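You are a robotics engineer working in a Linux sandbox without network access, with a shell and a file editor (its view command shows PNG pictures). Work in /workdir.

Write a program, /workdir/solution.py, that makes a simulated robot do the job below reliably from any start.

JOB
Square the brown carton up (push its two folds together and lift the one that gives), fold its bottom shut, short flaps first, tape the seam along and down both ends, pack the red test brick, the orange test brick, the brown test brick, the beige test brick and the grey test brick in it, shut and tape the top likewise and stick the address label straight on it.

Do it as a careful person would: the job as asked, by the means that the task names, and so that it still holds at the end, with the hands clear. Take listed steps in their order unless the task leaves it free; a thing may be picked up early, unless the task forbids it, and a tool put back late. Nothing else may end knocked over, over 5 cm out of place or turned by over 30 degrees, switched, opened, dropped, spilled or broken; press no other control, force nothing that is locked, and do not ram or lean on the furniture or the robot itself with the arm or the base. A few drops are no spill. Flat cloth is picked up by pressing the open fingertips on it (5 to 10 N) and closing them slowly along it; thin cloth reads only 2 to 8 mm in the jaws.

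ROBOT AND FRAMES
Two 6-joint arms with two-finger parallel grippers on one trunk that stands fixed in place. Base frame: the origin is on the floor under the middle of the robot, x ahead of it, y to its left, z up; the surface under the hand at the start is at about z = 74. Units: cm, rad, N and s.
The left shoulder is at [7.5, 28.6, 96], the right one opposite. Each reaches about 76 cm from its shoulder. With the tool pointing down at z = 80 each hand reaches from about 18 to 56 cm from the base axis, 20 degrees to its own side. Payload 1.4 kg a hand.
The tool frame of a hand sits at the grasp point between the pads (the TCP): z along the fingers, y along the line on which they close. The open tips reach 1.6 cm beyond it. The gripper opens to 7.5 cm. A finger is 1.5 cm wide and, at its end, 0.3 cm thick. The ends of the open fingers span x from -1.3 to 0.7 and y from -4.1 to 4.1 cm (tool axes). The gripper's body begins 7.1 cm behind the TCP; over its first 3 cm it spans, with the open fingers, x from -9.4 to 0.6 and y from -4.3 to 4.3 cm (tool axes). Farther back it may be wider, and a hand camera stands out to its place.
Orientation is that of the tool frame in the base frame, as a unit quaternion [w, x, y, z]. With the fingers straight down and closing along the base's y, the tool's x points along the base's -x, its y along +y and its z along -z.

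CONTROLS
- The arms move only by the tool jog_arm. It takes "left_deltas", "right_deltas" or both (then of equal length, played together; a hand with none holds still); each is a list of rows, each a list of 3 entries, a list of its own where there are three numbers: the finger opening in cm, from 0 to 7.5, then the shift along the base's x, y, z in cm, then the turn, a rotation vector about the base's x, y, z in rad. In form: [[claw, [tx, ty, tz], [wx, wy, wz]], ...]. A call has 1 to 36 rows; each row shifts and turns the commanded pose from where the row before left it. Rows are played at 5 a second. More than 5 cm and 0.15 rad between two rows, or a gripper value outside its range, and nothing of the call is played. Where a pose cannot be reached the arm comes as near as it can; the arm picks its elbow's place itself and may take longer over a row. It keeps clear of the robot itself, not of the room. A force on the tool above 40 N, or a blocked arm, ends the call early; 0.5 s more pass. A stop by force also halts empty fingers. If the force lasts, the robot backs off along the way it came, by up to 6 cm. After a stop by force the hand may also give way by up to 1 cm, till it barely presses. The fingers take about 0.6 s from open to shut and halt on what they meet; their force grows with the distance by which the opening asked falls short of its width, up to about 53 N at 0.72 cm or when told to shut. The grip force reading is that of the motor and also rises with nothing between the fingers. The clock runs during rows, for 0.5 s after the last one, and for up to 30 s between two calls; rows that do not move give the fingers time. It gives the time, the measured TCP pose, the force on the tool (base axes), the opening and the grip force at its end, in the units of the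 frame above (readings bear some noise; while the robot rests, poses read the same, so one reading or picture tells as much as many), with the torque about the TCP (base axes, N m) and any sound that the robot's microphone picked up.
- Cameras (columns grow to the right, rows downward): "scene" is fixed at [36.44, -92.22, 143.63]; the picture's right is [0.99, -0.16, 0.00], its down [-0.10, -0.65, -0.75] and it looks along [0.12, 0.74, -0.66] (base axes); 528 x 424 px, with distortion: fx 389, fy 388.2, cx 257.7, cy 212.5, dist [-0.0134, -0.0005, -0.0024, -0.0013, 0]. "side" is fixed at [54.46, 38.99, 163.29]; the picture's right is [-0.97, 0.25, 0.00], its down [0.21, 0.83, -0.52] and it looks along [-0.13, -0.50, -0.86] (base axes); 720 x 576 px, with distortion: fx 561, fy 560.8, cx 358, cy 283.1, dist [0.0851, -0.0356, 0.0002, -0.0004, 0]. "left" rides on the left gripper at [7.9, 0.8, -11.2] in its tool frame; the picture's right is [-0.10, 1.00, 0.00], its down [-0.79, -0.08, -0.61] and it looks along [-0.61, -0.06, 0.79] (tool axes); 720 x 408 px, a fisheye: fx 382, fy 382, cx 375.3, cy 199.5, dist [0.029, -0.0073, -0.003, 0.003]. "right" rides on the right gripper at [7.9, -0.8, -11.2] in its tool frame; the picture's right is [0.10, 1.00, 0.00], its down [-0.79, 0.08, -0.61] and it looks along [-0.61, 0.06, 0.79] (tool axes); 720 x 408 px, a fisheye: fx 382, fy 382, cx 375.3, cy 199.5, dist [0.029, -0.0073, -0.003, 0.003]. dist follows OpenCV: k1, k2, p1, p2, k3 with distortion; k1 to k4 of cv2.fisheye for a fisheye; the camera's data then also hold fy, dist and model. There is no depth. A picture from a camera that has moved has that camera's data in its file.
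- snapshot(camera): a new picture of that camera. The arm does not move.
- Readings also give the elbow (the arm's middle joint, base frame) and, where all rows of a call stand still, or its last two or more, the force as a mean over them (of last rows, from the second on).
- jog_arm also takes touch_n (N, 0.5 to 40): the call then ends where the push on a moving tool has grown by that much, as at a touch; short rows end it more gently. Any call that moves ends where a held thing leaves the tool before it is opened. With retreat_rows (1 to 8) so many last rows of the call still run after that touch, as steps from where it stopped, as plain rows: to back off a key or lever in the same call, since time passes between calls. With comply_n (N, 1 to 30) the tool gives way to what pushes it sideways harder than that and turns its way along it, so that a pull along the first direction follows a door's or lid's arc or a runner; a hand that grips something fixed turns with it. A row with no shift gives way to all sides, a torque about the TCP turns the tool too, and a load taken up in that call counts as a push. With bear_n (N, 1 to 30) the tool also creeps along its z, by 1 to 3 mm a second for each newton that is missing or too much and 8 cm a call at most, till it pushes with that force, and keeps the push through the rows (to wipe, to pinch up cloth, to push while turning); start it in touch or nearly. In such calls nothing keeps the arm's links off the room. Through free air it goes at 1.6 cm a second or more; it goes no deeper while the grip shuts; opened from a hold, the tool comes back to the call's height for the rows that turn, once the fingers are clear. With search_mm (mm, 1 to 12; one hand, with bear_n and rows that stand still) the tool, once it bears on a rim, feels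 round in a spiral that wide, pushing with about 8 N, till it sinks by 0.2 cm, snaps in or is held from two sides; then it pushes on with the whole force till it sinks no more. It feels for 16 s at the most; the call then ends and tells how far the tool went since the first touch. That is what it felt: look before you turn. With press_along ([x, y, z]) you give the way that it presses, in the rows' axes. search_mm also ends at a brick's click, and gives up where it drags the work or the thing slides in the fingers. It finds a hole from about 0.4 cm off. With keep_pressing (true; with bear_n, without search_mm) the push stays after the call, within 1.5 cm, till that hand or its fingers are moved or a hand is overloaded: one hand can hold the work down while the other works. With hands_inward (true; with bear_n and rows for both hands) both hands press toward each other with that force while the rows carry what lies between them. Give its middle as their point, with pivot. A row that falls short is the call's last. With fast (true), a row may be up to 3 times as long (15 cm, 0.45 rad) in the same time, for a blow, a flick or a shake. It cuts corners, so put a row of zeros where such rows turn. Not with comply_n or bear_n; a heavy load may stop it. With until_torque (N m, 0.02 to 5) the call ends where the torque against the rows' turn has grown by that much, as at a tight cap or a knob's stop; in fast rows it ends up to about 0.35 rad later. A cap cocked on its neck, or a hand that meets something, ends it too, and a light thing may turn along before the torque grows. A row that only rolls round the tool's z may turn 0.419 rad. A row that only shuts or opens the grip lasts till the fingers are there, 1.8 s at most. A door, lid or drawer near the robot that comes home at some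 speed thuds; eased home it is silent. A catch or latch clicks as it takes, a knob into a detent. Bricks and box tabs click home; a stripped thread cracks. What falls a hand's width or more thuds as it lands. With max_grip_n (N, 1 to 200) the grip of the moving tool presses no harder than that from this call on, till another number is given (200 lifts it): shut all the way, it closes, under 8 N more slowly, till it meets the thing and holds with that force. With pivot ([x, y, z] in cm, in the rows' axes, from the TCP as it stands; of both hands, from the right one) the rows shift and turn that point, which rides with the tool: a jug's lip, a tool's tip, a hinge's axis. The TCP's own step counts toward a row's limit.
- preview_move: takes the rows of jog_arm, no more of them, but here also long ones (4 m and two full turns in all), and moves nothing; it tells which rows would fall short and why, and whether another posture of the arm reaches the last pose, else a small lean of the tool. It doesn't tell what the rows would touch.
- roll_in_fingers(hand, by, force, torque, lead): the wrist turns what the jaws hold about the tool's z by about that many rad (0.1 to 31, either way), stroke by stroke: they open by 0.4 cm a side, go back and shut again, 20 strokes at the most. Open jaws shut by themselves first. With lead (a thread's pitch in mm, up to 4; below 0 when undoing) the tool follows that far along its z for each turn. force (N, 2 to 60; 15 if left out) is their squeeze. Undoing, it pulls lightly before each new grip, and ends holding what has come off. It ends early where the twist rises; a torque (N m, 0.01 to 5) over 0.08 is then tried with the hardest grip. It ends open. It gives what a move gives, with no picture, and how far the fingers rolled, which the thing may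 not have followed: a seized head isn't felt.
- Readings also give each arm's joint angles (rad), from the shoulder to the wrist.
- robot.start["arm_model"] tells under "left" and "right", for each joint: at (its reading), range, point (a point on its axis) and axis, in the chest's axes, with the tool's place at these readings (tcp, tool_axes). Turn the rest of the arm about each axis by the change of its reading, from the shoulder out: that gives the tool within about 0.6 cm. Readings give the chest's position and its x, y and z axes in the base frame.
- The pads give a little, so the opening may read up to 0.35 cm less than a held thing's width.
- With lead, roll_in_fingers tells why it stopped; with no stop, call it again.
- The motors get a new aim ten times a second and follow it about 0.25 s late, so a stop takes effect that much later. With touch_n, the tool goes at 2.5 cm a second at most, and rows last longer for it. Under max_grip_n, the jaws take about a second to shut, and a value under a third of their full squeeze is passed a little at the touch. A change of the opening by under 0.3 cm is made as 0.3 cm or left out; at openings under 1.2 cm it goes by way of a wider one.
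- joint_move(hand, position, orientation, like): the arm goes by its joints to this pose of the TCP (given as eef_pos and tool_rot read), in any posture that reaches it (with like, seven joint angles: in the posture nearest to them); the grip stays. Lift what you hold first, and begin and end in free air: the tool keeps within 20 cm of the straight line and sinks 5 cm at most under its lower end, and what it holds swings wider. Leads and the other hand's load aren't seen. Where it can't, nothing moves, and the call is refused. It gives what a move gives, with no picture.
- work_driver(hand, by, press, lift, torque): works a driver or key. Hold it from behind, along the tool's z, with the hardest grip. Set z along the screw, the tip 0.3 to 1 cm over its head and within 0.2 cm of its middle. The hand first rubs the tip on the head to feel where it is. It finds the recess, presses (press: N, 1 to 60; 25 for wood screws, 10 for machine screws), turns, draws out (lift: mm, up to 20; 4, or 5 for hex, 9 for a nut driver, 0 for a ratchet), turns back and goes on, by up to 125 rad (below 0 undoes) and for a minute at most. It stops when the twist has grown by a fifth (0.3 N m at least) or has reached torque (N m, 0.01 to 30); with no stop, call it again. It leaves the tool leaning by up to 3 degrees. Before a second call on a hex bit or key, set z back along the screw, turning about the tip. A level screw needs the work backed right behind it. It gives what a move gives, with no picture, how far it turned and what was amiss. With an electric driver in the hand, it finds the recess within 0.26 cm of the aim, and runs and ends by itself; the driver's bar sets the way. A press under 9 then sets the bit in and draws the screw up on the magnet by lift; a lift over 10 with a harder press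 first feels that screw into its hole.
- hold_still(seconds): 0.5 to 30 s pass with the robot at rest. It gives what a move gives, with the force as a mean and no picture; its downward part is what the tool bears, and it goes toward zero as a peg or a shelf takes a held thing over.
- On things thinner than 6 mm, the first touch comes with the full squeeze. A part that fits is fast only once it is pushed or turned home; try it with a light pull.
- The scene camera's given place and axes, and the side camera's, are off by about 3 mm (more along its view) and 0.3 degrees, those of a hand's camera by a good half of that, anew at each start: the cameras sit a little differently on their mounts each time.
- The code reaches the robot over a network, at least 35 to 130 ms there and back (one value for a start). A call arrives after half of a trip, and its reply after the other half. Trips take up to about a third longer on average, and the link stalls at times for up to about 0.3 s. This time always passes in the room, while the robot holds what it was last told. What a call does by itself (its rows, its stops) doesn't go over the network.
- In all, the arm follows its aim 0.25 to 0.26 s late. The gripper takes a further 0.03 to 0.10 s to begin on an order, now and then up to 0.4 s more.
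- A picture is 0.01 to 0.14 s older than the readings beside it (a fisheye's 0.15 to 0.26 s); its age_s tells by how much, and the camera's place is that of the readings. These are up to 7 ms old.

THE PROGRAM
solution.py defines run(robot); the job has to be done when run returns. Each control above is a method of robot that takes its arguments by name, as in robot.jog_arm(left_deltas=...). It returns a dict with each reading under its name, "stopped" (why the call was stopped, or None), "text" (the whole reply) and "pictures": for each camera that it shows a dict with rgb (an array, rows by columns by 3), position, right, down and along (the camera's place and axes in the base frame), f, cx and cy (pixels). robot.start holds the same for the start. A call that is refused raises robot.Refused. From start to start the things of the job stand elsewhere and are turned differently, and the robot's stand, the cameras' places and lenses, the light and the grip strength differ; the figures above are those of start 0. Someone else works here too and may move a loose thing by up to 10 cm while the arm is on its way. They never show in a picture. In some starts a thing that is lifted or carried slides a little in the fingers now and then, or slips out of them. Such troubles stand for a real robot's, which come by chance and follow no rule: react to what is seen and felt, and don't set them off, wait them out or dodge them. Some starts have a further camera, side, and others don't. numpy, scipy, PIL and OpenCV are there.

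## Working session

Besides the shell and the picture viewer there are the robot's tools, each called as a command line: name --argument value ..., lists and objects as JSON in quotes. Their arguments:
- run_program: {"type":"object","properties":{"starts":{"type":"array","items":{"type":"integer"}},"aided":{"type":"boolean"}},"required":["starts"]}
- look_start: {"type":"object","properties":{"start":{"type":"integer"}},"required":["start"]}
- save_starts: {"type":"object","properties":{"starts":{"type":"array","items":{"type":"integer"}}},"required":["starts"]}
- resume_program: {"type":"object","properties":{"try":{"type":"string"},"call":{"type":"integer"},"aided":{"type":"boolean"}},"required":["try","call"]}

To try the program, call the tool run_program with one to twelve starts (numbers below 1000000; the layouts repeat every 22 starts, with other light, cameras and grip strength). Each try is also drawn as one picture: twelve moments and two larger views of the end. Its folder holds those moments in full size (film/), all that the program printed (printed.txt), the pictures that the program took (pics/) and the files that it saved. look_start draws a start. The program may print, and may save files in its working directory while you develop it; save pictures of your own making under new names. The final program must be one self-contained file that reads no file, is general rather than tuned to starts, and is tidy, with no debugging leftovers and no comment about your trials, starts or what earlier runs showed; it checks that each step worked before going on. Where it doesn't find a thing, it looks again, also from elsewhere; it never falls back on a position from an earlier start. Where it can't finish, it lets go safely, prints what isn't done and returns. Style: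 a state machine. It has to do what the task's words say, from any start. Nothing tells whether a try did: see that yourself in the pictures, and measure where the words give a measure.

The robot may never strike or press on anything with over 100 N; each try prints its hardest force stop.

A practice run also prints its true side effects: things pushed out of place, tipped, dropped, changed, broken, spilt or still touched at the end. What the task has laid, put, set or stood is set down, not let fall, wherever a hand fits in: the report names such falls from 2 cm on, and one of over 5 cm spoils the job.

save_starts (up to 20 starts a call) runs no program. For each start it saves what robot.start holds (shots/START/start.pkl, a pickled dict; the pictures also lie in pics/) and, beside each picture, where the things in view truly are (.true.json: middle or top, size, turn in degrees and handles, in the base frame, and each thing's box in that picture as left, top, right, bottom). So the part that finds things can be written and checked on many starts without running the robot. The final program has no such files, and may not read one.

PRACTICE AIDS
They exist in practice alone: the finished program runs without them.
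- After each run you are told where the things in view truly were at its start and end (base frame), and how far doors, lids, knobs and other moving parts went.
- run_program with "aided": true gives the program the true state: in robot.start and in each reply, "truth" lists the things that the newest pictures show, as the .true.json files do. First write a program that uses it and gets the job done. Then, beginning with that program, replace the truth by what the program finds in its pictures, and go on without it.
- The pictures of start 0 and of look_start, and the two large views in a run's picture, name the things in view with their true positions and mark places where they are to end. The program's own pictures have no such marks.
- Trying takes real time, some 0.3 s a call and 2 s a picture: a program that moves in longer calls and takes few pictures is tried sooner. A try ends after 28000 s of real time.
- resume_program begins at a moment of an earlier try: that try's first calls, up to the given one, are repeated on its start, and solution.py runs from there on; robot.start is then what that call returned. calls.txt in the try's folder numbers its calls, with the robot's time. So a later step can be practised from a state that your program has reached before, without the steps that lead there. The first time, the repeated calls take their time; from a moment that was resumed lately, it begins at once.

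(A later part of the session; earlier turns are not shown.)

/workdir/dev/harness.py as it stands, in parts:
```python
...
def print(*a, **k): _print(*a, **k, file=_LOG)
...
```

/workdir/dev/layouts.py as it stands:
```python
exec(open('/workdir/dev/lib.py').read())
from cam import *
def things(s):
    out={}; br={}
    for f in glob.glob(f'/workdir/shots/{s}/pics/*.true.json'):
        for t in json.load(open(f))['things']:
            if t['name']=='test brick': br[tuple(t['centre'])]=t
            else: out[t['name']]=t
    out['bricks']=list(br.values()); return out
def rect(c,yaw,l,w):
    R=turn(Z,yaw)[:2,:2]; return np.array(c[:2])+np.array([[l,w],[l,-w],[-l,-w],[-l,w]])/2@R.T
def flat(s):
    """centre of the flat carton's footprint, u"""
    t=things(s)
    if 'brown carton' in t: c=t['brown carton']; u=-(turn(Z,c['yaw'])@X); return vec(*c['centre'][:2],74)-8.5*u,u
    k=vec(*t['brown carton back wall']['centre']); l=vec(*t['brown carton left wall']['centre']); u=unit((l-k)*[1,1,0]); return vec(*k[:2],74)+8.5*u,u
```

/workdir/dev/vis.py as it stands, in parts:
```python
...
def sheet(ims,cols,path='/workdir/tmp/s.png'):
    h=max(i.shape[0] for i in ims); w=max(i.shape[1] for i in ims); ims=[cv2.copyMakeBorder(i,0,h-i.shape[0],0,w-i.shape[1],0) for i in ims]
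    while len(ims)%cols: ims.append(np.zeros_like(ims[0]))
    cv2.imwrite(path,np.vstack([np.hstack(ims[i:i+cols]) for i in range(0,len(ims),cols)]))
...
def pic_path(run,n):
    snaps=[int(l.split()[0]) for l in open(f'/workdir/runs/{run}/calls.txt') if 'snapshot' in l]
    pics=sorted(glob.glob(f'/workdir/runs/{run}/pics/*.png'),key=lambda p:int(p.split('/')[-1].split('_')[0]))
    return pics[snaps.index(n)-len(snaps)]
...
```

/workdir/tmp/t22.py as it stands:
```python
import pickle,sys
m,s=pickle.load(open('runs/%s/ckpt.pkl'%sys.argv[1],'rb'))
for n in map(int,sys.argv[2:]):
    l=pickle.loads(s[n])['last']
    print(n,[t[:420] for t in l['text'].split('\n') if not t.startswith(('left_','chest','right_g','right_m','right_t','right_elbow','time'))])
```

```bash
cd /workdir; dev/ol 075_start256 170 "== pack t" | head -90
```

```text
== pack t656 from #286 real 1245
   TRUE #287 pass red left (-1, 0, 0, 0, 0) 1.00 to [41. -3. 20.] 1.00 lw 88; carton [52.2, -20.6, 79.2] yaw -56.0 tilt 90
   look [(290, 'left')] ('red',) True 84/84 [46.1 39.7 71.6] moved [-0.4 -0.1 -0.3]
   TRUE #293 picked red w4.18 carton [52.2, -20.6, 79.2] yaw -56.0 tilt 90
== set_brick t674 from #293 real 1268
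== pack t689 from #300 real 1292
   TRUE #300 pack red (-1, -18, 2.0, 0) row 0 1.00 lw 88; carton [52.2, -20.6, 79.2] yaw -56.0 tilt 90
   look [(305, 'right')] ('red',) True 82/84 [40.7 -3.  18.6] moved [-0.3 -0.  -1.4]
   TRUE #308 picked red w4.18 lw 88; carton [52.2, -20.6, 79.2] yaw -56.0 tilt 90
== put_brick t708 from #308 real 1315
   look [(311, 'right'), (312, 'scene')] (True,) True 153/170 [ 45.2 -25.1  33.5  92.3   0.9   1.7   0.1   5.8] moved [-0.1  0.2 -0.1]
   TRUE #312 held [-0.02 -0.04 -0.41 -0.18 -0.27  0.02] 52/58 lw 88; carton [52.2, -20.6, 79.2] yaw -56.0 tilt 90
   TRUE #315 down [ 5.1 -5.9 -7.1] carton [52.2, -20.6, 79.2] yaw -56.0 tilt 90
== pack t726 from #319 real 1347
   TRUE #319 pack orange (-1, -18, 2.0, 0) row 0 1.00 lw 88; carton [52.2, -20.6, 79.2] yaw -56.0 tilt 90
   look [(324, 'right')] ('orange',) True 75/76 [43.4  2.8 -0.6] moved [ 1.3 -3.4  5.8]
pack: the orange brick has been moved
#326 t737 jog l p[ 31.6  44.4 108.3] F[ 0.  0. -0.] w7.47 left hand out of reach, approached as far as the arm can: row 2 (row 2: joint 4 at its end (1 is at the shoulder
== pack t738 from #327 real 1362
   TRUE #327 pack orange (-1, -18, 2.0, 0) row 0 1.00 lw 88; carton [52.2, -20.6, 79.2] yaw -56.0 tilt 90
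   look [(331, 'right')] ('orange',) True 61/61 [46.1 -2.7 -2.9] moved [ 2.6 -5.5 -2.3]
pack: the orange brick has been moved
== pack t742 from #331 real 1367
   TRUE #331 pack orange (-1, -18, 2.0, 0) row 0 0.96 lw 88; carton [52.2, -20.6, 79.2] yaw -56.0 tilt 90
   TRUE #332 travel right 1.4 via 0 lw 88; carton [52.2, -20.6, 79.2] yaw -56.0 tilt 90
   look [(334, 'right')] ('orange',) True 83/84 [46.1 -2.7 -2.9] moved [-0. -0. -0.]
   TRUE #337 picked orange w4.18 lw 88; carton [52.2, -20.6, 79.2] yaw -56.0 tilt 90
== put_brick t750 from #337 real 1378
   look [(340, 'right'), (341, 'scene')] (True,) True 152/167 [ 45.1 -25.1  33.5  92.5   0.3   1.7   1.3  16.2] moved [-0.1 -0.  -0. ]
   TRUE #341 held [ 0.27 -0.02 -0.16 -0.13 -4.58 -0.04] 43/53 lw 88; carton [52.2, -20.6, 79.2] yaw -56.0 tilt 90
   TRUE #344 down [ 0.7 -6.2 -7.3] carton [52.2, -20.6, 79.2] yaw -56.0 tilt 90
== pack t769 from #348 real 1415
   TRUE #349 pass brown left (-1, -15, 0, 0, 24) 0.37 to [41.  0. 60.] 1.00 carton [52.2, -20.6, 79.2] yaw -56.0 tilt 90
   TRUE #349 travel left 1.2 via 0 carton [52.2, -20.6, 79.2] yaw -56.0 tilt 90
   look [(352, 'left')] ('brown',) True 68/69 [68.  27.3 84.3] moved [-0.2  0.   0.5]
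   TRUE #356 picked brown w4.22 carton [52.2, -20.6, 79.2] yaw -56.0 tilt 90
== set_brick t792 from #356 real 1446
== pack t806 from #362 real 1469
   TRUE #362 pack brown (-1, -18, 2.0, 0) row 0 1.00 lw 88; carton [52.2, -20.6, 79.2] yaw -56.0 tilt 90
   look [(366, 'right')] ('brown',) True 84/84 [41.  -0.1 60.7] moved [ 0.  -0.1  0.7]
   TRUE #369 picked brown w4.18 lw 88; carton [52.2, -20.6, 79.2] yaw -56.0 tilt 90
== put_brick t826 from #369 real 1494
   look [(374, 'right'), (375, 'scene')] (True,) True 153/168 [ 45.1 -25.1  33.6  92.5   0.4   1.7   0.8  21. ] moved [ 0.  -0.   0.1]
   TRUE #375 held [-0.1  -0.05  0.03 -0.36  0.31 -0.16] 51/56 lw 88; carton [52.2, -20.6, 79.2] yaw -56.0 tilt 90
   TRUE #378 down [-3.3 -6.1 -4.9] carton [52.2, -20.6, 79.2] yaw -56.0 tilt 90
== pack t851 from #382 real 1548
   TRUE #383 pass beige left (1, 0, 0, 0, 0) 1.00 to [ 41.   0. 160.] 1.00 carton [52.2, -20.6, 79.2] yaw -56.0 tilt 90
   look [(387, 'left')] ('beige',) True 84/84 [45.2 23.9 81.7] moved [-0.2 -0.1 -0.5]
   TRUE #390 picked beige w4.18 carton [52.2, -20.6, 79.2] yaw -56.0 tilt 90
== set_brick t870 from #390 real 1573
== pack t882 from #395 real 1593
   TRUE #395 pack beige (1, 4, -2.4, 0) row 1 1.00 lw 88; carton [52.2, -20.6, 79.2] yaw -56.0 tilt 90
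   look [(399, 'right')] ('beige',) True 58/59 [ 40.6  -0.1 160.4] moved [-0.4 -0.1  0.4]
   TRUE #402 picked beige w4.18 lw 88; carton [52.2, -20.6, 79.2] yaw -56.0 tilt 90
== put_brick t901 from #402 real 1616
   look [(405, 'right'), (406, 'scene')] (True,) True 105/115 [ 45.1 -25.1  33.5  90.9   0.2   6.3   0.4  15.1] moved [-0.  -0.1 -0. ]
   TRUE #406 held [-0.03 -0.04  0.55  0.14 -0.64 -0.64] 50/52 lw 88; carton [52.2, -20.6, 79.2] yaw -56.0 tilt 90
   TRUE #409 down [ 3.9  4.7 -7.6] lw 88; carton [52.2, -20.6, 79.2] yaw -56.0 tilt 90
== pack t920 from #413 real 1650
   TRUE #414 pass grey left (1, 15, 0, 0, 0) 0.90 to [ 38.  -3. 240.] 1.00 carton [52.2, -20.6, 79.2] yaw -56.0 tilt 90
   look [(417, 'left')] ('grey',) True 74/74 [ 52.9  11.  -85. ] moved [-0.3 -0.2 -0.4]
   TRUE #420 picked grey w4.18 lw 88; carton [52.2, -20.6, 79.2] yaw -56.0 tilt 90
== set_brick t939 from #420 real 1672
== pack t952 from #427 real 1690
   TRUE #427 pack grey (1, 4, -2.4, 0) row 1 1.00 lw 88; carton [52.2, -20.6, 79.2] yaw -56.0 tilt 90
#429 t963 jog r p[41.6 -6.4 97.5] F[-2. -2. -0.] w6.47 right hand out of reach, approached as far as the arm can: row 20 (row 20: joint 4 at its end (1 is at the shoulder
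pack: the right arm did not get through
== pack t963 from #429 real 1701
   TRUE #429 pack grey (1, 4, -2.4, 0) row 1 1.00 lw 88; carton [52.2, -20.6, 79.2] yaw -56.0 tilt 90
   look [(433, 'right')] ('grey',) True 64/64 [ 37.9  -3.2 239.7] moved [-0.1 -0.2 -0.3]
   TRUE #436 picked grey w4.18 lw 88; carton [52.2, -20.6, 79.2] yaw -56.0 tilt 90
== put_brick t973 from #436 real 1715
   look [(439, 'right'), (440, 'scene')] (True,) True 119/131 [ 45.2 -25.2  33.6  90.5   0.6   5.8  -0.4   1.7] moved [ 0.1 -0.   0.1]
   TRUE #440 held [-0.04 -0.02  0.16 -0.16 -0.92  0.04] 50/52 lw 88; carton [52.2, -20.6, 79.2] yaw -56.0 tilt 90
   TRUE #443 down [-2.1  4.3 -8.3] lw 88; carton [52.2, -20.6, 79.2] yaw -56.0 tilt 90
== pack t995 from #447 real 1756
== short_flaps t995 from #447 real 1756
   look [(451, 'scene'), (452, 'right'), (453, 'left')] (True,) True 185/212 [ 45.  -25.2  33.8  91.9   0.8   3.5  -0.    0. ] moved [-0.2  0.   0.2]
   TRUE #454 both ltf 80; lw 88; rtf 80; carton [52.7, -20.9, 79.2] yaw -58.0 tilt 90
   TRUE #456 right over ltf 80; lw 88; rtf 133; carton [52.7, -21.0, 79.2] yaw -58.0 tilt 90
   TRUE #461 left over ltf 133; lw 88; carton [52.7, -21.0, 79.2] yaw -58.0 tilt 90
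   look [(467, 'scene'), (468, 'left'), (469, 'right')] (True,) True 371/405 [ 45.6 -25.2  31.2  92.9  -1.1  68.3  -0.   52.9] moved [ 0.6 -0.  -2.6]
   TRUE #469 inspected ltf 80; lw 88; rtf 80; carton [52.7, -21.0, 79.2] yaw -58.0 tilt 90
== long_flaps t1059 from #469 real 1868
   look [(473, 'scene'), (474, 'right'), (475, 'left')] (True,) True 281/307 [ 45.5 -25.1  31.4  93.   -0.7  60.    0.6  46.3] moved [-0.1  0.   0.2]
   TRUE #477 pinched 0.26 ltf 80; lw 88; rtf 80; carton [52.8, -21.0, 79.2] yaw -58.0 tilt 90
   TRUE #480 bridged ltf 110; lw 88; carton [52.8, -21.0, 79.2] yaw -58.0 tilt 90
   TRUE #482 started w0.26 ftf 55; ltf 110; lw 88; carton [52.8, -20.9, 79.2] yaw -58.0 tilt 90
   TRUE #487 follow [ 45.  -25.5  30.8] tip [-2.2 -2.3  3.7] ktf 58; ftf 48; ltf 88; lw 89; rtf 88; carton [52.8, -20.8, 79.2] yaw -58.0 tilt 90
   TRUE #488 follow [ 45.3 -25.3  31.1] tip [-2.5 -2.5  0.1] ktf 90; ftf 48; ltf 90; lw 89; rtf 90; carton [52.8, -20.8, 79.2] yaw -58.0 tilt 90
```

```bash
cd /workdir; grep -h "out of reach" runs/07[45]*/printed.txt | cut -c1-330 | head -40; python3 tmp/t22.py 075_start256 428 429 | cut -c1-700
```

```text
428 ['right_eef_pos: [30.06, -49.98, 103.94]', 'right_wrist_force: [0.8, -2.2, 0.1]', 'right_joint angles: [-0.96, 0.091, 0.0, 1.557, 1.422, 0.813, -1.412]', "left joints allow a turn about the tool's z of: [0.524, -3.665]"]
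429 ['right_eef_pos: [41.58, -6.45, 97.54]', 'right_wrist_force: [-1.8, -2.1, -0.5]', 'right_joint angles: [0.597, 0.773, 0.0, 0.756, 1.525, 1.51, -0.36]', 'right hand out of reach, approached as far as the arm can: row 20 (row 20: joint 4 at its end (1 is at the shoulder); short by 1.9 cm and 0.035 rad)', "right joints allow a turn about the tool's z of: [2.443, -1.745]"]
```

```bash
cd /workdir; python3 - <<'E'
exec(open('/workdir/dev/vis.py').read())
r='075_start256'
import glob
snaps=[int(l.split()[0]) for l in open(f'/workdir/runs/{r}/calls.txt') if 'snapshot' in l]
print([s for s in snaps if 340<s<412])
ims=[cv2.imread(pic_path(r,n)) for n in (345,374,379,405)]
sheet(ims,2)
E
```

```text
[341, 345, 352, 366, 374, 375, 379, 387, 399, 405, 406, 410]
```

```bash
cd /workdir; cat dev/ol; ls runs/075_start256 | head; for r in runs/07[45]*; do dev/ol $(basename $r) 400 | grep "out of reach" | sed -E 's/out of reach, approached as far as the arm can//' | cut -c1-230; done | head -50
```

```text
#!/bin/bash
# print a try's log, trimmed: dev/ol 056_start88 [width] [from pattern] [to pattern]
cd /workdir; cat runs/$1/log.txt | sed -E 's/ ?stops so far: [0-9]+(, the hardest at [0-9]+ N)?( \/\/ )?/ /' | grep -v '^#[0-9]* t[0-9]* \(jog\|hol\) .* $' | sed -n "/${3:-.}/,${4:+/$4/}$([ -z "$4" ] && echo '$')p" | sed -E 's/; (pe gun|carton) \[[^]]*\] yaw [-0-9.]+ tilt 0//; s/\b(kbf|fbf|lbf|rbf) (89|90|91); //g' | cut -c1-${2:-200}
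calls.txt
ckpt.pkl
film
film.png
log.txt
pics
printed.txt
solution.py
#344 t824 jog r p[ 56.3 -60.9 112.4] F[ 8. -8. -2.] w2.18 right hand : row 9 (row 9: the arm is stretched; short by 1.5 cm and 0.087 rad)
#185 t445 jog r p[ 34.9  -2.9 108.2] F[-3. -8. -1.] w2.18 right hand : row 2 (row 2: the arm would meet the other arm; short by 0.8 cm and 0.0 rad) // the left forearm leant on something, up to 9 N
#255 t618 jog l p[ 46.7 -18.2  94. ] F[-12.   9.   3.] w0.00 | r p[ 35.   -4.4 101.4] F[-1. -4. -5.] w2.18 right hand : row 7 (row 7: the arm would meet the other arm; short by 1.0 cm and 0.017 rad)
#256 t619 jog r p[ 34.9  -4.2 101. ] F[-1. -4. -7.] w2.18 right hand : row 3 (row 3: the arm would meet the other arm; short by 1.2 cm and 0.0 rad)
#321 t783 jog r p[ 36.4  -3.3 106.1] F[-4. -3.  4.] w2.18 right hand : row 5 (row 5: the arm would meet the other arm; short by 0.4 cm and 0.0 rad) // the left forearm leant on something, up to 7 N
#322 t784 jog r p[ 36.4  -3.3 106.1] F[-2. -2.  3.] w2.18 right hand : row 1 (row 1: the arm would meet the other arm; short by 1.3 cm and 0.105 rad) // the left forearm leant on something, up to 6 N
#410 t1010 jog l p[ 46.9 -19.3  93.8] F[ 3. -2.  4.] w0.00 | r p[ 34.1  -4.7 101.5] F[-1. -5. -4.] w2.18 right hand : row 4 (row 4: the arm would meet the other arm; short by 0.5 cm and 0.0 rad)
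#411 t1011 jog r p[ 34.1  -4.6 101. ] F[-1. -4. -3.] w2.18 right hand : row 2 (row 2: the arm would meet the other arm; short by 1.2 cm and 0.0 rad)
#216 t496 jog r p[ 32.   -2.  107.5] F[3. 1. 0.] w2.18 right hand : row 3 (row 3: the arm would meet the other arm; short by 0.3 cm and 0.0 rad)
#217 t497 jog r p[ 31.8  -1.9 106.9] F[ 1. -7. -7.] w2.18 right hand : row 2 (row 2: the arm would meet the other arm; short by 0.6 cm and 0.0 rad)
#218 t498 jog l p[ 44.6 -17.7  94.8] F[ 0.  0. 14.] w2.40 left hand : row 1 (row 1: the arm would meet the other arm; short by 2.6 cm and 0.07 rad)
#219 t499 jog l p[ 44.6 -17.7  94.8] F[ 0.  1. 14.] w2.39 left hand : row 1 (row 1: the arm would meet the other arm; short by 3.0 cm and 0.052 rad)
#192 t467 jog r p[ 33.1  -2.2 109.2] F[ -2. -12.  -8.] w2.19 right hand : row 9 (row 9: the arm would meet the other arm; short by 0.6 cm and 0.0 rad) // the left forearm leant on something, up to 5 N
#263 t652 jog r p[ 33.1  -2.5 108.5] F[-1. -7. -6.] w2.19 right hand : row 8 (row 8: the arm would meet the other arm; short by 0.3 cm and 0.0 rad) // heard: rip
#325 t811 jog r p[ 35.3  -4.9 108.6] F[ 1. -3.  3.] w2.19 right hand : row 8 (row 8: the arm would meet the other arm; short by 0.5 cm and 0.017 rad) // heard: rip
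#390 t975 jog r p[ 35.6  -4.7 108.2] F[-0. -5. -0.] w2.19 right hand : row 8 (row 8: the arm would meet the other arm; short by 0.4 cm and 0.017 rad) // heard: rip
#456 t1146 jog r p[ 35.9  -0.5 108.3] F[-1. -6. -4.] w2.19 right hand : row 1 (row 1: the arm would meet the other arm; short by 0.7 cm and 0.0 rad)
#519 t1312 jog r p[ 35.4  -1.7 109.1] F[-0. -9. -3.] w2.19 right hand : row 9 (row 9: the arm would meet the other arm; short by 0.7 cm and 0.017 rad)
#326 t737 jog l p[ 31.6  44.4 108.3] F[ 0.  0. -0.] w7.47 left hand : row 2 (row 2: joint 4 at its end (1 is at the shoulder); short by 0.4 cm and 0.0 rad)
#429 t963 jog r p[41.6 -6.4 97.5] F[-2. -2. -0.] w6.47 right hand : row 20 (row 20: joint 4 at its end (1 is at the shoulder); short by 1.9 cm and 0.035 rad)
```

View /workdir/tmp/s.png

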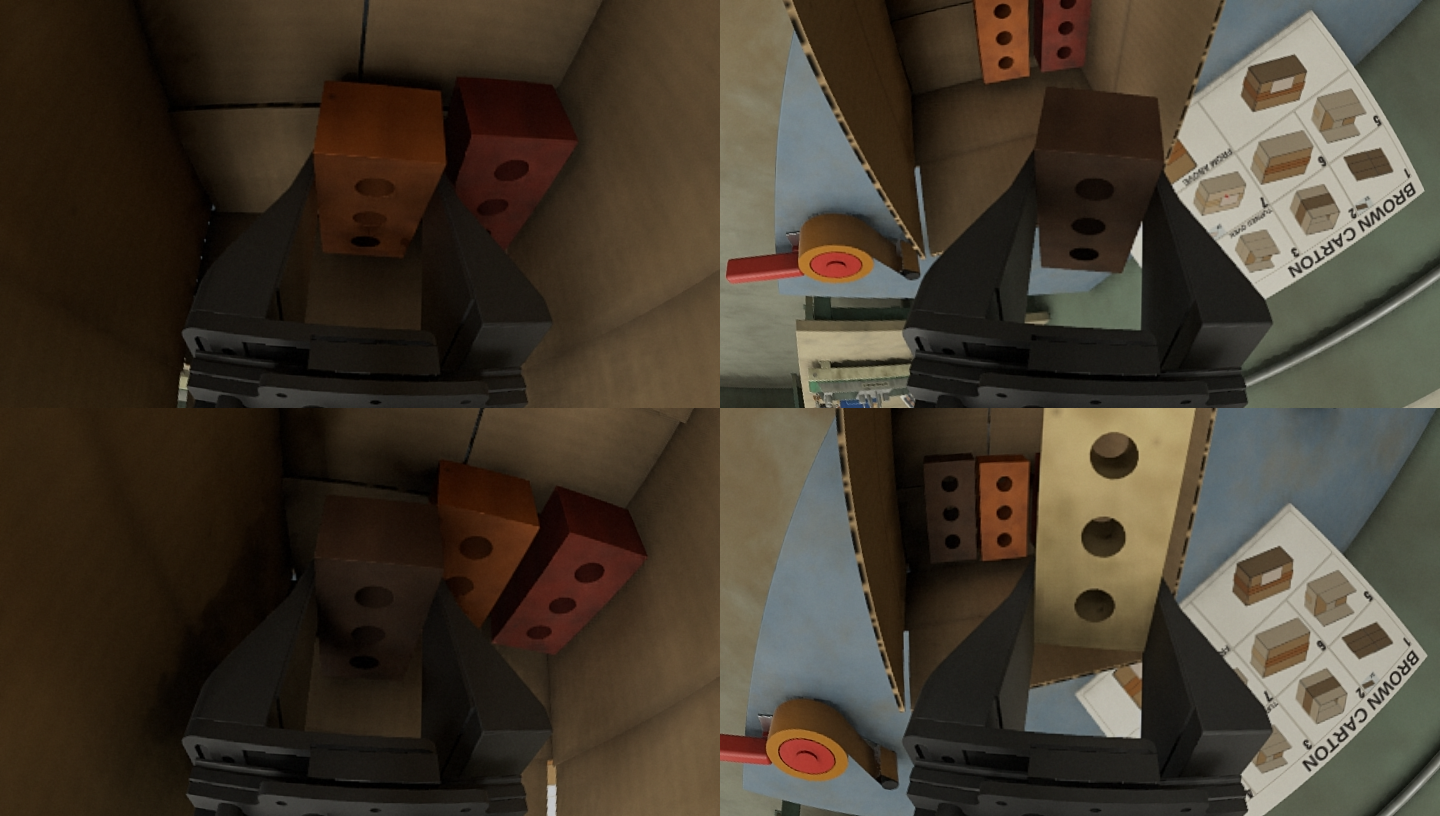

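```bash
cd /workdir; sed -n 1,163p src/c_shapes.py; for r in runs/0[5-7]*; do dev/ol $(basename $r) 400 2>/dev/null | grep "held thing left" | sed -E "s/^/$(basename $r) /; s/stopped in row//; s/the commanded pose.*//" | cut -c1-170; done | grep -v "w0.00\|w7\.\|w6\." | tail -40
```

```text
# Colours as the logarithms of red over green and green over blue, lit and shaded, with the range of the
# logarithm of brightness. All are taken relative to the table, which cancels the light and the camera's cast.
COLOURS = {
    "card": ((0.29, 0.39), (0.36, 0.50), (-1.0, 0.6)),
    "red": ((0.70, 0.22), (0.95, 0.29), (-1.4, 0.1)),
    "orange": ((0.58, 0.52), (0.69, 0.74), (-1.2, 0.3)),
    "brown": ((0.33, 0.25), (0.45, 0.35), (-1.4, -0.1)),
    "beige": ((0.22, 0.39), (0.26, 0.48), (-0.7, 0.6)),
    "grey": ((0.11, 0.09), (0.10, 0.07), (-0.9, 0.3)),
    "white": ((0.06, 0.04), (0.14, 0.12), (0.35, 1.2)),
    "plastic": ((0.75, 0.05), (1.25, 0.25), (-1.0, 0.5)),
    "tape": ((0.38, 0.55), (0.62, 1.00), (-1.0, 0.5)),
    "hole": (None, None, (-9, -0.8)),
}


def likeness(features, colour):
    """From 0 to 1: how well pixels (brightness and two colour ratios) match a colour."""
    lit, shaded, (dark, bright) = COLOURS[colour]
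    miss = (np.maximum(dark - features[..., 0], 0) + np.maximum(features[..., 0] - bright, 0)) ** 2 / 0.2 ** 2
    if lit:
        span, off = np.float32(shaded) - np.float32(lit), features[..., 1:] - np.float32(lit)
        off = off - np.clip(off @ span / (span @ span), 0, 1)[..., None] * span
        miss = miss + (off ** 2).sum(-1) / (0.045 + 0.1 * math.hypot(*lit)) ** 2
    return np.exp(-0.5 * miss ** 1.5)


class Prism:
    """A convex outline, counter-clockwise in the x-y plane, drawn out along z; it keeps points along its edges."""

    def __init__(self, outline, low, high, colour, spacing=0.8):
        outline = np.array(outline, float)
        n = len(outline)
        sides = np.roll(outline, -1, 0) - outline
        normals = np.array([unit((dy, -dx, 0)) for dx, dy in sides])
        self.normals = np.vstack([normals, -Z, Z])
        self.offsets = np.r_[(normals[:, :2] * outline).sum(1), -low, high]
        self.corners = np.array([(*p, z) for z in (low, high) for p in outline])
        self.colour = colour
        edges = [(i + k * n, (i + 1) % n + k * n, i, n + k) for i in range(n) for k in (0, 1)]
        edges += [(i, i + n, i, (i - 1) % n) for i in range(n) if high - low > spacing]
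        marks = []
        for a, b, *faces in edges:
            a, b = self.corners[a], self.corners[b]
            count = max(1, round(np.linalg.norm(b - a) / spacing))
            marks += [(*(a + (k + 0.5) / count * (b - a)), *unit(b - a), *faces) for k in range(count)]
        marks = np.array(marks)
        self.points, self.ways, self.faces = marks[:, :3], marks[:, 3:6], marks[:, 6:].astype(int)

    def contour(self, eye):
        """The edge points on the outline as seen from a place, and the way out across it at each."""
        front = (self.normals @ eye > self.offsets)[self.faces]
        keep = front[:, 0] != front[:, 1]
        points = self.points[keep]
        out = np.cross(self.ways[keep], points - eye)
        out *= np.sign((out * self.normals[self.faces[keep]].sum(1)).sum(1))[:, None]
        return points, out / np.maximum(np.linalg.norm(out, axis=1), 1e-9)[:, None]

    def hit(self, eye, points):
        """At what fraction of the way from the eye to each point the ray enters; infinite where it misses."""
        rates = (points - eye) @ self.normals.T
        at = (self.offsets - self.normals @ eye) / np.where(np.abs(rates) < 1e-9, 1e-9, rates)
        enter, leave = np.where(rates < 0, at, 0).max(1), np.where(rates < 0, np.inf, at).min(1)
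        return np.where(enter < leave, enter, np.inf)


def slab(xs, ys, zs, colour, spacing=0.8):
    return Prism([(xs[0], ys[0]), (xs[1], ys[0]), (xs[1], ys[1]), (xs[0], ys[1])], *zs, colour, spacing)


def disc(x, y, radius, zs, colour, sides=24):
    angles = np.linspace(0, 2 * np.pi, sides, endpoint=False)
    return Prism(np.c_[x + radius * np.cos(angles), y + radius * np.sin(angles)], *zs, colour, 1.5)


# The carton's frame lies in the middle of its upper opening: x across the seam and away from the robot, y along it.
LENGTH, WIDTH, WALL, FLAP, BOARD = 24.7, 17.7, 10.1, 8.6, 0.35
SHORT, LONG = 12.2, 8.7  # from the middle to the hinges of the short and the long flaps
SKIN = (-BOARD / 2, BOARD / 2)
WALLS = (slab(SKIN, (-12.2, 12.2), (-WALL, 0), "card", 1.0), slab(SKIN, (-8.7, 8.7), (0.3 - WALL, -0.3), "card", 1.0))
FLAPS = (slab(SKIN, (-11.9, 11.9), (0, FLAP), "card", 1.0), slab(SKIN, (-8.2, 8.2), (0, FLAP), "card", 1.0))
SPREAD, SHUT = (0, 0, 0, 0), (90, 90, 90, 90)


def carton(pose, upper, lower, angle=90):
    """The carton's panels; its flaps' angles go far, left, near, right, and angle is that between its walls."""
    across = 17 * (turn(Z, angle) @ -Y)
    near_left, near_right = vec(-8.5, 12, 0), vec(-8.5, -12, 0)
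    corners = (near_right + across, near_left + across, near_left, near_right)
    parts = []
    for i in range(4):
        a, b = corners[i], corners[(i + 1) % 4]
        out = unit(np.cross(b - a, Z))
        wall = pose * Pose((a + b) / 2 + BOARD / 2 * out, frame(Z, out))
        sunk = BOARD * (i % 2)
        parts += [(wall, WALLS[i % 2]), (wall * Pose(-sunk * Z, turn(Y, -upper[i])), FLAPS[i % 2]),
                  (wall * Pose((sunk - WALL) * Z, turn(Y, 180 + lower[i])), FLAPS[i % 2])]
    return parts


LYING = Pose((-WALL / 2, 0, WIDTH / 2), turn(Y, -90))  # the carton's frame above the middle of the wall it lies on

BRICK = vec(9.0, 4.2, 3.2)
BRICK_COLOURS = ("red", "orange", "brown", "beige", "grey")
BRICK_BODIES = {c: slab(*np.outer(BRICK, (-0.5, 0.5)), c, 0.6) for c in BRICK_COLOURS}
BRICK_HOLES = [disc(x, 0, 0.7, (1.58, 1.62), "hole", 10) for x in (-2.6, 0, 2.6)]


def brick(pose, colour):
    return [(pose, part) for part in (BRICK_BODIES[colour], *BRICK_HOLES)]


# The gun's frame lies in its roller: x from the handle towards the roller, y towards the roll.
ROLLER, ROLL, BALANCE = 1.2, vec(-10.45, 5.9, 0), vec(-12, 5, 0)
HANDLE = [(a * x, a * y) for a in (1, -1) for x, y in ((1.05, -1.3), (1.05, 1.3), (0.75, 1.6), (-0.75, 1.6))]
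GUN = [(Pose((0, 3.2, 0), frame(X, Y)), Prism(HANDLE, -29.2, -16.6, "plastic")),
       (Pose(ROLL), disc(0, 0, 5.33, (-2.4, 2.5), "tape")), (Pose(ROLL), disc(0, 0, 3.6, (2.5, 2.55), "plastic")),
       (Pose(), disc(0, 0, ROLLER, (2.5, 2.6), "hole", 12))]

LABEL = slab((-5.7, 5.7), (-3.8, 3.8), (-0.02, 0.02), "white")
LABEL_HEIGHT, FEEDER = 7.5, vec(11.8, 12, 7.5)


def gun_lying(x, y, yaw):
    """The gun on its side with the middle of its roll at a place on the table."""
    return level((x, y, TABLE + 2.9), yaw) * Pose(-ROLL)


def on_table(numbers, height=0.0):
    return level((*numbers[:2], TABLE + height), numbers[2])


def flat_shape(numbers):
    return carton(on_table(numbers) * LYING, SPREAD, SPREAD, 2)


def tube_shape(numbers):
    """The carton lying with both ends open; the fourth number is the angle between its walls."""
    return carton(on_table(numbers) * LYING, SPREAD, SPREAD, numbers[3])


def rim(taped, numbers):
    """The frame of the standing carton, which rests on its taped bottom or else on the edges of its open flaps."""
    return on_table(numbers, WALL + (BOARD if taped else FLAP))


def standing_shape(taped, numbers):
    """After the place and the angle between the walls come the angles of the upper flaps."""
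    return carton(rim(taped, numbers) * Pose((0, 8.5 * math.cos(math.radians(numbers[3])), 0)), numbers[4:], SHUT if taped else SPREAD, numbers[3])


def brick_shape(colour, numbers):
    return brick(on_table(numbers, BRICK[2] / 2), colour)


def gun_shape(numbers):
    return [(gun_lying(*numbers) * pose, part) for pose, part in GUN]


def label_shape(numbers):
    return [(on_table(numbers, LABEL_HEIGHT), LABEL)]
073_start203 #201 t447 jog l p[ 38.1 -24.1  93.8] F[-5.  7. -2.] w5.47  8 (left hand): the held thing left the tool; 
073_start203 #254 t562 jog l p[ 38.9 -26.7  93.8] F[-1.  1.  0.] w5.47  6 (left hand): the held thing left the tool; 
073_start203 #398 t895 jog l p[ 39.5 -24.9  94.1] F[ 2. -1. -0.] w5.47 heard: snap //  6 (left hand): the held thing left the tool; 
073_start209 #179 t427 jog l p[ 37.6 -16.6  92.2] F[0. 0. 0.] w5.51  6 (left hand): the held thing left the tool; 
073_start209 #238 t572 jog l p[ 37.5 -15.9  94.7] F[ 0.  0. -1.] w5.47  9 (left hand): the held thing left the tool; 
073_start209 #298 t718 jog l p[ 39.4 -17.   94.2] F[-0. -0.  1.] w5.47  9 (left hand): the held thing left the tool; 
073_start209 #378 t916 jog l p[ 37.5 -15.1  94. ] F[-1.  1. -0.] w5.51  9 (left hand): the held thing left the tool; 
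073_start212 #172 t391 jog r p[ 33.8 -72.1  77.1] F[-2.  6.  3.] w2.18  1 (left hand): the held thing left the tool; 
073_start212 #190 t437 jog l p[ 40.9 -17.2 105.6] F[ 7. -1.  3.] w5.46  14 (left hand): the held thing left the tool; 
073_start216 #185 t421 jog l p[ 35.9 -16.5  95.2] F[ 0. -0. -0.] w5.45  9 (left hand): the held thing left the tool; 
073_start216 #246 t560 jog l p[ 35.9 -16.7  94.9] F[-0.  1.  0.] w5.45  9 (left hand): the held thing left the tool; 
073_start216 #305 t698 jog l p[ 35.9 -16.8  95. ] F[-0. -0. -0.] w5.45  9 (left hand): the held thing left the tool; 
073_start216 #370 t857 jog l p[ 35.6 -16.6  94.9] F[ 0. -0.  0.] w5.45  9 (left hand): the held thing left the tool; 
073_start216 #434 t1010 jog l p[ 35.9 -16.9  95.3] F[-0. -0. -0.] w5.45  9 (left hand): the held thing left the tool; 
074_start225 #187 t426 jog l p[ 38.5 -23.4  94.4] F[-0.  1.  1.] w5.51 | r p[ 55.3 -52.4 102. ] F[-7.  8. -7.] w2.18  11 (left hand): the held thing left the tool; 
074_start225 #341 t814 jog r p[ 33.2 -73.8  77.1] F[-2.  2.  0.] w2.18  4 (left hand): the held thing left the tool; 
075_start247 #191 t433 jog l p[ 36.4 -23.7  94.1] F[-0.  2.  0.] w5.48  5 (left hand): the held thing left the tool; 
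075_start248 #225 t500 jog r p[ 56.3 -45.1 108.7] F[ 0.  0. -2.] w2.18  1 (left hand): the held thing left the tool; 
075_start256 #183 t418 jog l p[ 36.7 -18.7  93. ] F[ 0. -0.  0.] w5.48  3 (left hand): the held thing left the tool; 
075_start256 #526 t1191 jog l p[ 39.1 -16.6  84.4] F[1. 3. 2.] w5.51 | r p[ 58.2 -44.7  95.4] F[-0. -1. -1.] w2.18 heard: rip //  13 (left hand): the held thing left the 
075_start256 #527 t1194 jog l p[ 39.1 -16.6  84.4] F[-9. 13. 14.] w5.51 | r p[ 58.6 -44.2  96.6] F[ 12. -13.  -5.] w2.18 heard: rip, snap, rip //  6 (left hand): the held
075_start256 #528 t1195 jog l p[ 39.1 -16.6  84.4] F[-1.  2.  2.] w5.51 | r p[ 58.6 -44.4  96.2] F[ 0. -0. -2.] w2.18 heard: snap, rip, snap, rip //  4 (left hand): the h
075_start256 #529 t1197 jog l p[ 39.1 -16.6  84.4] F[0. 2. 1.] w5.51 | r p[ 58.4 -44.4  95.8] F[-0. -0. -2.] w2.18 heard: snap, rip //  3 (left hand): the held thing left
075_start256 #530 t1198 jog l p[ 39.1 -16.6  84.4] F[-1.  2.  2.] w5.51 | r p[ 58.7 -44.6  96.2] F[-0. -0. -0.] w2.18 heard: snap, rip //  3 (left hand): the held thing l
075_start256 #531 t1200 jog l p[ 39.1 -16.7  84.4] F[-1.  3.  2.] w5.51 | r p[ 58.4 -44.4  95.6] F[-0. -0. -2.] w2.18 heard: snap, rip //  3 (left hand): the held thing l
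075_start256 #532 t1201 jog l p[ 39.1 -16.7  84.6] F[2. 0. 0.] w5.51 | r p[ 58.4 -44.5  94.9] F[ 4. -4. -3.] w2.18 heard: rip //  3 (left hand): the held thing left the t
075_start256 #533 t1203 jog l p[ 39.1 -16.7  84.4] F[0. 3. 2.] w5.51 | r p[ 58.6 -44.1  97.5] F[-0. -1. -1.] w2.18 heard: rip, snap, rip //  4 (left hand): the held thing
075_start256 #534 t1205 jog l p[ 39.1 -16.7  84.4] F[-0.  4.  2.] w5.51 | r p[ 58.5 -44.1  96.7] F[ 0. -1. -1.] w2.18  4 (left hand): the held thing left the tool; 
075_start256 #535 t1207 jog l p[ 39.1 -16.7  84.4] F[0. 3. 1.] w5.51 | r p[ 58.6 -44.   97.1] F[ 1. -1. -2.] w2.18 heard: snap, rip, snap, rip //  4 (left hand): the held
075_start256 #536 t1208 jog l p[ 39.1 -16.7  84.4] F[0. 2. 2.] w5.51 | r p[ 58.7 -44.1  97.2] F[-2.  1. -2.] w2.18 heard: snap, rip, snap, rip //  4 (left hand): the held
075_start256 #537 t1210 jog l p[ 39.1 -16.7  84.4] F[-1.  2.  2.] w5.51 | r p[ 58.6 -44.   97.2] F[ 0. -0. -1.] w2.18 heard: snap, rip, snap, rip //  4 (left hand): the h
075_start256 #539 t1214 jog l p[ 39.1 -16.8  84.5] F[-1. -1.  0.] w5.51  2 (left hand): the held thing left the tool; 
075_start256 #540 t1216 jog l p[ 39.1 -16.8  84.5] F[-1.  0.  2.] w5.51 | r p[ 60.5 -47.4  96.3] F[ 0.  1. -2.] w2.18  2 (left hand): the held thing left the tool; 
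075_start256 #542 t1219 jog l p[ 38.3 -15.6  88. ] F[ 0. -1. -1.] w5.48  4 (left hand): the held thing left the tool; 
075_start256 #583 t1309 jog r p[ 34.4 -73.9  78. ] F[-1.  3. -2.] w2.18  5 (left hand): the held thing left the tool; 
075_start256 #584 t1311 jog l p[ 39.4 -17.2  84.6] F[-1.  0.  1.] w5.51 | r p[ 34.1 -74.1  78.8] F[-0.  2. -3.] w2.18  5 (left hand): the held thing left the tool; 
```

```bash
cd /workdir; sed -n 150,337p src/d_eyes.py
```

```text
        return {c: ((points - depths * out)[colours == c], (points + depths * out)[colours == c]) for c in set(colours)}

    def agreement(self, probes, shifts):
        """How well the probes match the picture, for each of many shifts of them."""
        total = np.zeros(len(shifts))
        for colour, pair in probes.items():
            inner, outer = (self.project(np.float32(p[::2]) + np.float32(shifts)[:, None]) for p in pair)
            free = self.sample(self.free, inner) * self.sample(self.free, outer)
            total += (free * (self.sample(self.like(colour), inner) - self.sample(self.like(colour), outer) - 0.2)).sum(1)
        return total


class Eyes:
    """Takes pictures, finds things in them, and calibrates the cameras and the arms' joints against each other."""

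    FIXED = vec(0.25, 0.25, 0.4, 0.25, 0.25, 0.25)  # how far off a camera may sit, in cm and degrees
    RIDING = np.r_[0.15, 0.15, 0.2, 0.15, 0.15, 0.15, 0.6, 0.6, 0.6, 4, 2.5, 2.5, 0.6, 0.6, 0.6]  # then the arm's own errors
    WOBBLE = vec(0.15, 0.15, 0.15, 0.25, 0.25, 0.25)

    def __init__(self, robot, rig):
        self.robot, self.rig = robot, rig
        self.fixed = [name for name in robot.start["pictures"] if name not in HANDS]
        self.errors = {name: np.zeros(15 if name in HANDS else 6) for name in (*self.fixed, *HANDS)}
        self.tints = {}

    def shoot(self, *names):
        return [self.develop(name, self.robot.snapshot(camera=name)["pictures"][name]) for name in names]

    def develop(self, name, picture):
        shot = Shot(name, picture, self.rig)
        shot.pose = shot.place(self.errors[name], shot.wobble)
        shot.mask_arms()
        if name not in self.tints:
            self.tints[name] = shot.table_colour()
        shot.features -= self.tints[name]
        return shot

    def search(self, thing, shots, reach, spin, step=1.0, others=()):
        """Moves a thing to where its outline matches best on a grid of places and turns. Gives the score."""
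        along = np.arange(-reach, reach + 1e-6, step)
        shifts = np.array([(x, y, 0) for x in along for y in along])
        size = np.ptp(np.vstack([pose(prism.corners) for pose, prism in thing.parts()]), axis=0).max()
        best = (-np.inf,)
        for yaw in np.linspace(-spin, spin, 2 * math.ceil(math.radians(spin) * size / 2 / step / 1.3) + 1):
            numbers = thing.numbers.copy()
            numbers[2] += yaw
            parts = thing.shape(numbers)
            scores = sum(shot.agreement(shot.probes(parts, 0.3 + step / 2, others), shifts) for shot in shots)
            numbers[:2] += shifts[scores.argmax(), :2]
            if scores.max() > best[0]:
                best = (scores.max(), numbers)
        thing.numbers = best[1]
        return best[0]

    def unfold(self, thing, shots, others=()):
        """Turns each of a thing's folds to the angle at which its outline matches best."""
        shifts = np.array([(x, y, 0) for x in (-0.7, 0, 0.7) for y in (-0.7, 0, 0.7)])

        def score(index, angle):
            parts = thing.shape(np.where(np.arange(len(thing.numbers)) == index, angle, thing.numbers))
            total = sum(shot.agreement(shot.probes(parts, 0.8, others), shifts) for shot in shots).max()
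            return total - min(abs(angle - thing.expected[index]) / 5, 4)

        for index in thing.hinges:
            thing.numbers[index] = thing.expected[index] = max((thing.numbers[index], *range(2, 99, 6)), key=partial(score, index))

    def fit(self, things, shots, reaches=(1.2, 0.8, 0.5, 0.3, 0.3), calibrate=(), loose=1.0, others=(), moving=True):
        """Adjusts things, each picture's own error and the cameras named till the outlines lie on the edges seen."""
        blocks = [(t.numbers, t.expected, t.spread if moving else t.spread * 1e-4) for t in things]
        blocks += [(s.wobble, 0, self.WOBBLE * (loose if s.name in HANDS else 0.3)) for s in shots]
        blocks += [(self.errors[name], 0, self.RIDING if name in HANDS else self.FIXED) for name in calibrate]
        ends = np.cumsum([len(block[0]) for block in blocks])
        slots = [slice(end - len(block[0]), end) for end, block in zip(ends, blocks)]
        for reach in reaches:
            shapes = [[t.shape(t.numbers + d) for d in 0.05 * np.eye(len(t.numbers) + 1, len(t.numbers), -1)] for t in things]
            rows, offsets, weights, sigmas, whose = [], [], [], [], []
            for j, shot in enumerate(shots):
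                error = self.errors[shot.name]
                shot.pose = shot.place(error, shot.wobble)
                cameras = [(slots[len(things) + j], [shot.pose * nudge(d) for d in 0.05 * np.eye(6)])]
                if shot.name in calibrate:
                    cameras += [(slots[len(things) + len(shots) + calibrate.index(shot.name)],
                                 [shot.place(error + d, shot.wobble) for d in 0.05 * np.eye(len(error))])]
                for i, variants in enumerate(shapes):
                    rest = [part for k, v in enumerate(shapes) if k != i for part in v[0]]
                    found = shot.edges(variants[0], [*rest, *others], reach)
                    if found is None:
                        continue
                    owner, local, normals, offset, weight = found
                    points, *moved = (np.einsum("nij,nj->ni", np.array([pose.R for pose, _ in parts])[owner], local)
                                      + np.array([pose.p for pose, _ in parts])[owner] for parts in variants)
                    pixels = shot.project(points)
                    slope = np.stack([((shot.project(points + 0.1 * d) - pixels) * normals).sum(1) / 0.1 for d in np.eye(3)], 1)
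                    row = np.zeros((len(points), ends[-1]))
                    for slot, places in [(slots[i], moved)] + [(s, [(shot.pose * p.inv())(points) for p in poses]) for s, poses in cameras]:
                        row[:, slot] = np.stack([((place - points) * slope).sum(1) / 0.05 for place in places], 1)
                    rows.append(row)
                    offsets.append(offset)
                    weights.append(weight)
                    sigmas.append(np.hypot(0.6, 0.1 * shot.scale(points)))
                    whose.append(np.full((len(points), 2), (i, j)))
            for item in (*things, *shots):
                item.seen = item.matched = 0
            if not rows:
                return
            rows, (offsets, weights, sigmas, whose) = np.vstack(rows), map(np.concatenate, (offsets, weights, sigmas, whose))
            prior = 1 / np.concatenate([block[2] for block in blocks]) ** 2
            pull = np.concatenate([block[1] - block[0] for block in blocks])
            step = np.zeros(ends[-1])
            for slack in (1 + 3 * reach, 1 + 2 * reach, 1 + reach, 1.3):
                w = weights / sigmas ** 2 / (1 + ((offsets - rows @ step) / sigmas / slack) ** 2) ** 2
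                step = np.linalg.solve(rows.T @ (rows * w[:, None]) + np.diag(prior), rows.T @ (w * offsets) + prior * pull)
            for (values, _, _), slot in zip(blocks, slots):
                values += step[slot]
            good = (weights > 0.3) & (np.abs(offsets - rows @ step) < 2.2 * sigmas)
            for column, items in zip(whose.T, (things, shots)):
                for i, item in enumerate(items):
                    item.seen, item.matched = int((column == i).sum()), int(good[column == i].sum())
        for shot in shots:
            shot.pose = shot.place(self.errors[shot.name], shot.wobble)

    def spots(self, colour, shots, region, height, size, count):
        """The likeliest places of a patch of colour, about size cm wide, at a height over a region of the table."""
        grid = np.mgrid[region[0]:region[1]:0.5, region[2]:region[3]:0.5]
        points = np.dstack([*grid, np.full(grid.shape[1:], height)])
        free = [shot.sample(shot.free, shot.project(points)) for shot in shots]
        votes = sum(f * shot.sample(shot.like(colour), shot.project(points)) for f, shot in zip(free, shots)) / (sum(free) + 0.3)
        votes = cv2.GaussianBlur(votes, (0, 0), size * 0.7) - 0.6 * cv2.GaussianBlur(votes, (0, 0), size * 2.5)
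        peaks = np.argwhere((votes == cv2.dilate(votes, np.ones((7, 7)))) & (votes > 0.06))
        return [points[i, j, :2] for i, j in sorted(peaks, key=lambda p: -votes[p[0], p[1]])[:count]]

    def best(self, candidates, shots, reach, spin, step=1.0, others=(), unfold=True):
        """Of several guesses at a thing, the one that the pictures bear out best, fitted to them."""
        if not candidates:
            return None
        thing = max(candidates, key=lambda t: self.search(t, shots, reach, spin, step, others))
        if thing.hinges and unfold:
            self.unfold(thing, shots, others)
            self.search(thing, shots, 1.5, 3, 0.75, others)
        thing.expected[:3] = thing.numbers[:3]
        self.fit([thing], shots, others=others)
        return thing

    def refind(self, thing, shots, count, others=(), wide=12, unfold=True):
        """Fits a thing to new pictures, near where it was or else farther off. Tells whether it was found."""
        before, fits = thing.numbers.copy(), []
        for reach, spin, step in ((1.5, 6, 0.75), (wide, 5 * wide, 1.0)):
            thing.numbers, thing.expected = before.copy(), before.copy()
            self.best([thing], shots, reach, spin, step, others, unfold)
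            if thing.sure(count, 0.75):
                return True
            if thing.sure(count):
                fits.append((thing.matched, thing.numbers))
        thing.numbers = max(fits, key=lambda fit: fit[0])[1] if fits else before
        return bool(fits)

    def align(self, shot, things):
        """Finds where a hand's camera, not yet calibrated, stood towards things whose places are known."""
        parts = [part for thing in things for part in thing.parts()]
        along = np.arange(-6, 6.1, 0.75)
        shifts = np.array([(x, y, 0) for x in along for y in along])
        start, best = shot.place(self.errors[shot.name], np.zeros(6)), (-np.inf,)
        centre = np.r_[(start.p + start.R[:, 2] * 25)[:2], TABLE]
        for angle, rise in itertools.product((-5, 0, 5), (-2, 0, 2)):
            shot.pose = start.turned(turn(Z, angle), centre).shifted(rise * Z)
            scores = shot.agreement(shot.probes(parts, 0.8), shifts)
            if scores.max() > best[0]:
                best = (scores.max(), shot.pose.shifted(-shifts[scores.argmax()]))
        change = start.inv() * best[1]
        shot.wobble = np.r_[change.p, np.degrees(rotvec(change.R))]
        self.fit(things, [shot], (2.0, 1.5, 1.2, 0.8), loose=25, moving=False)

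    def calibrate(self, things, shots):
        """Works out the errors of the cameras and arms from pictures of things that the fixed cameras have found."""
        for shot in shots:
            if shot.name in HANDS:
                self.align(shot, things)
        self.fit(things, shots, (1.0, 0.6, 0.4), loose=25)
        good = [shot for shot in shots if shot.name not in HANDS or shot.sure(60, 0.6)]
        self.fit(things, good, (0.5, 0.5), calibrate=tuple(self.errors))
        for shot in shots:
            shot.wobble[:] = 0
        self.fit(things, shots, (1.0, 0.6, 0.4, 0.3), calibrate=tuple(self.errors))
        for hand in HANDS:
            self.rig.calibrate(hand, self.errors[hand][6:])
        for shot in shots:
            shot.mask_arms()
        return all(sum(shot.name == hand and shot.sure(60, 0.65) for shot in shots) >= 3 for hand in HANDS)
```

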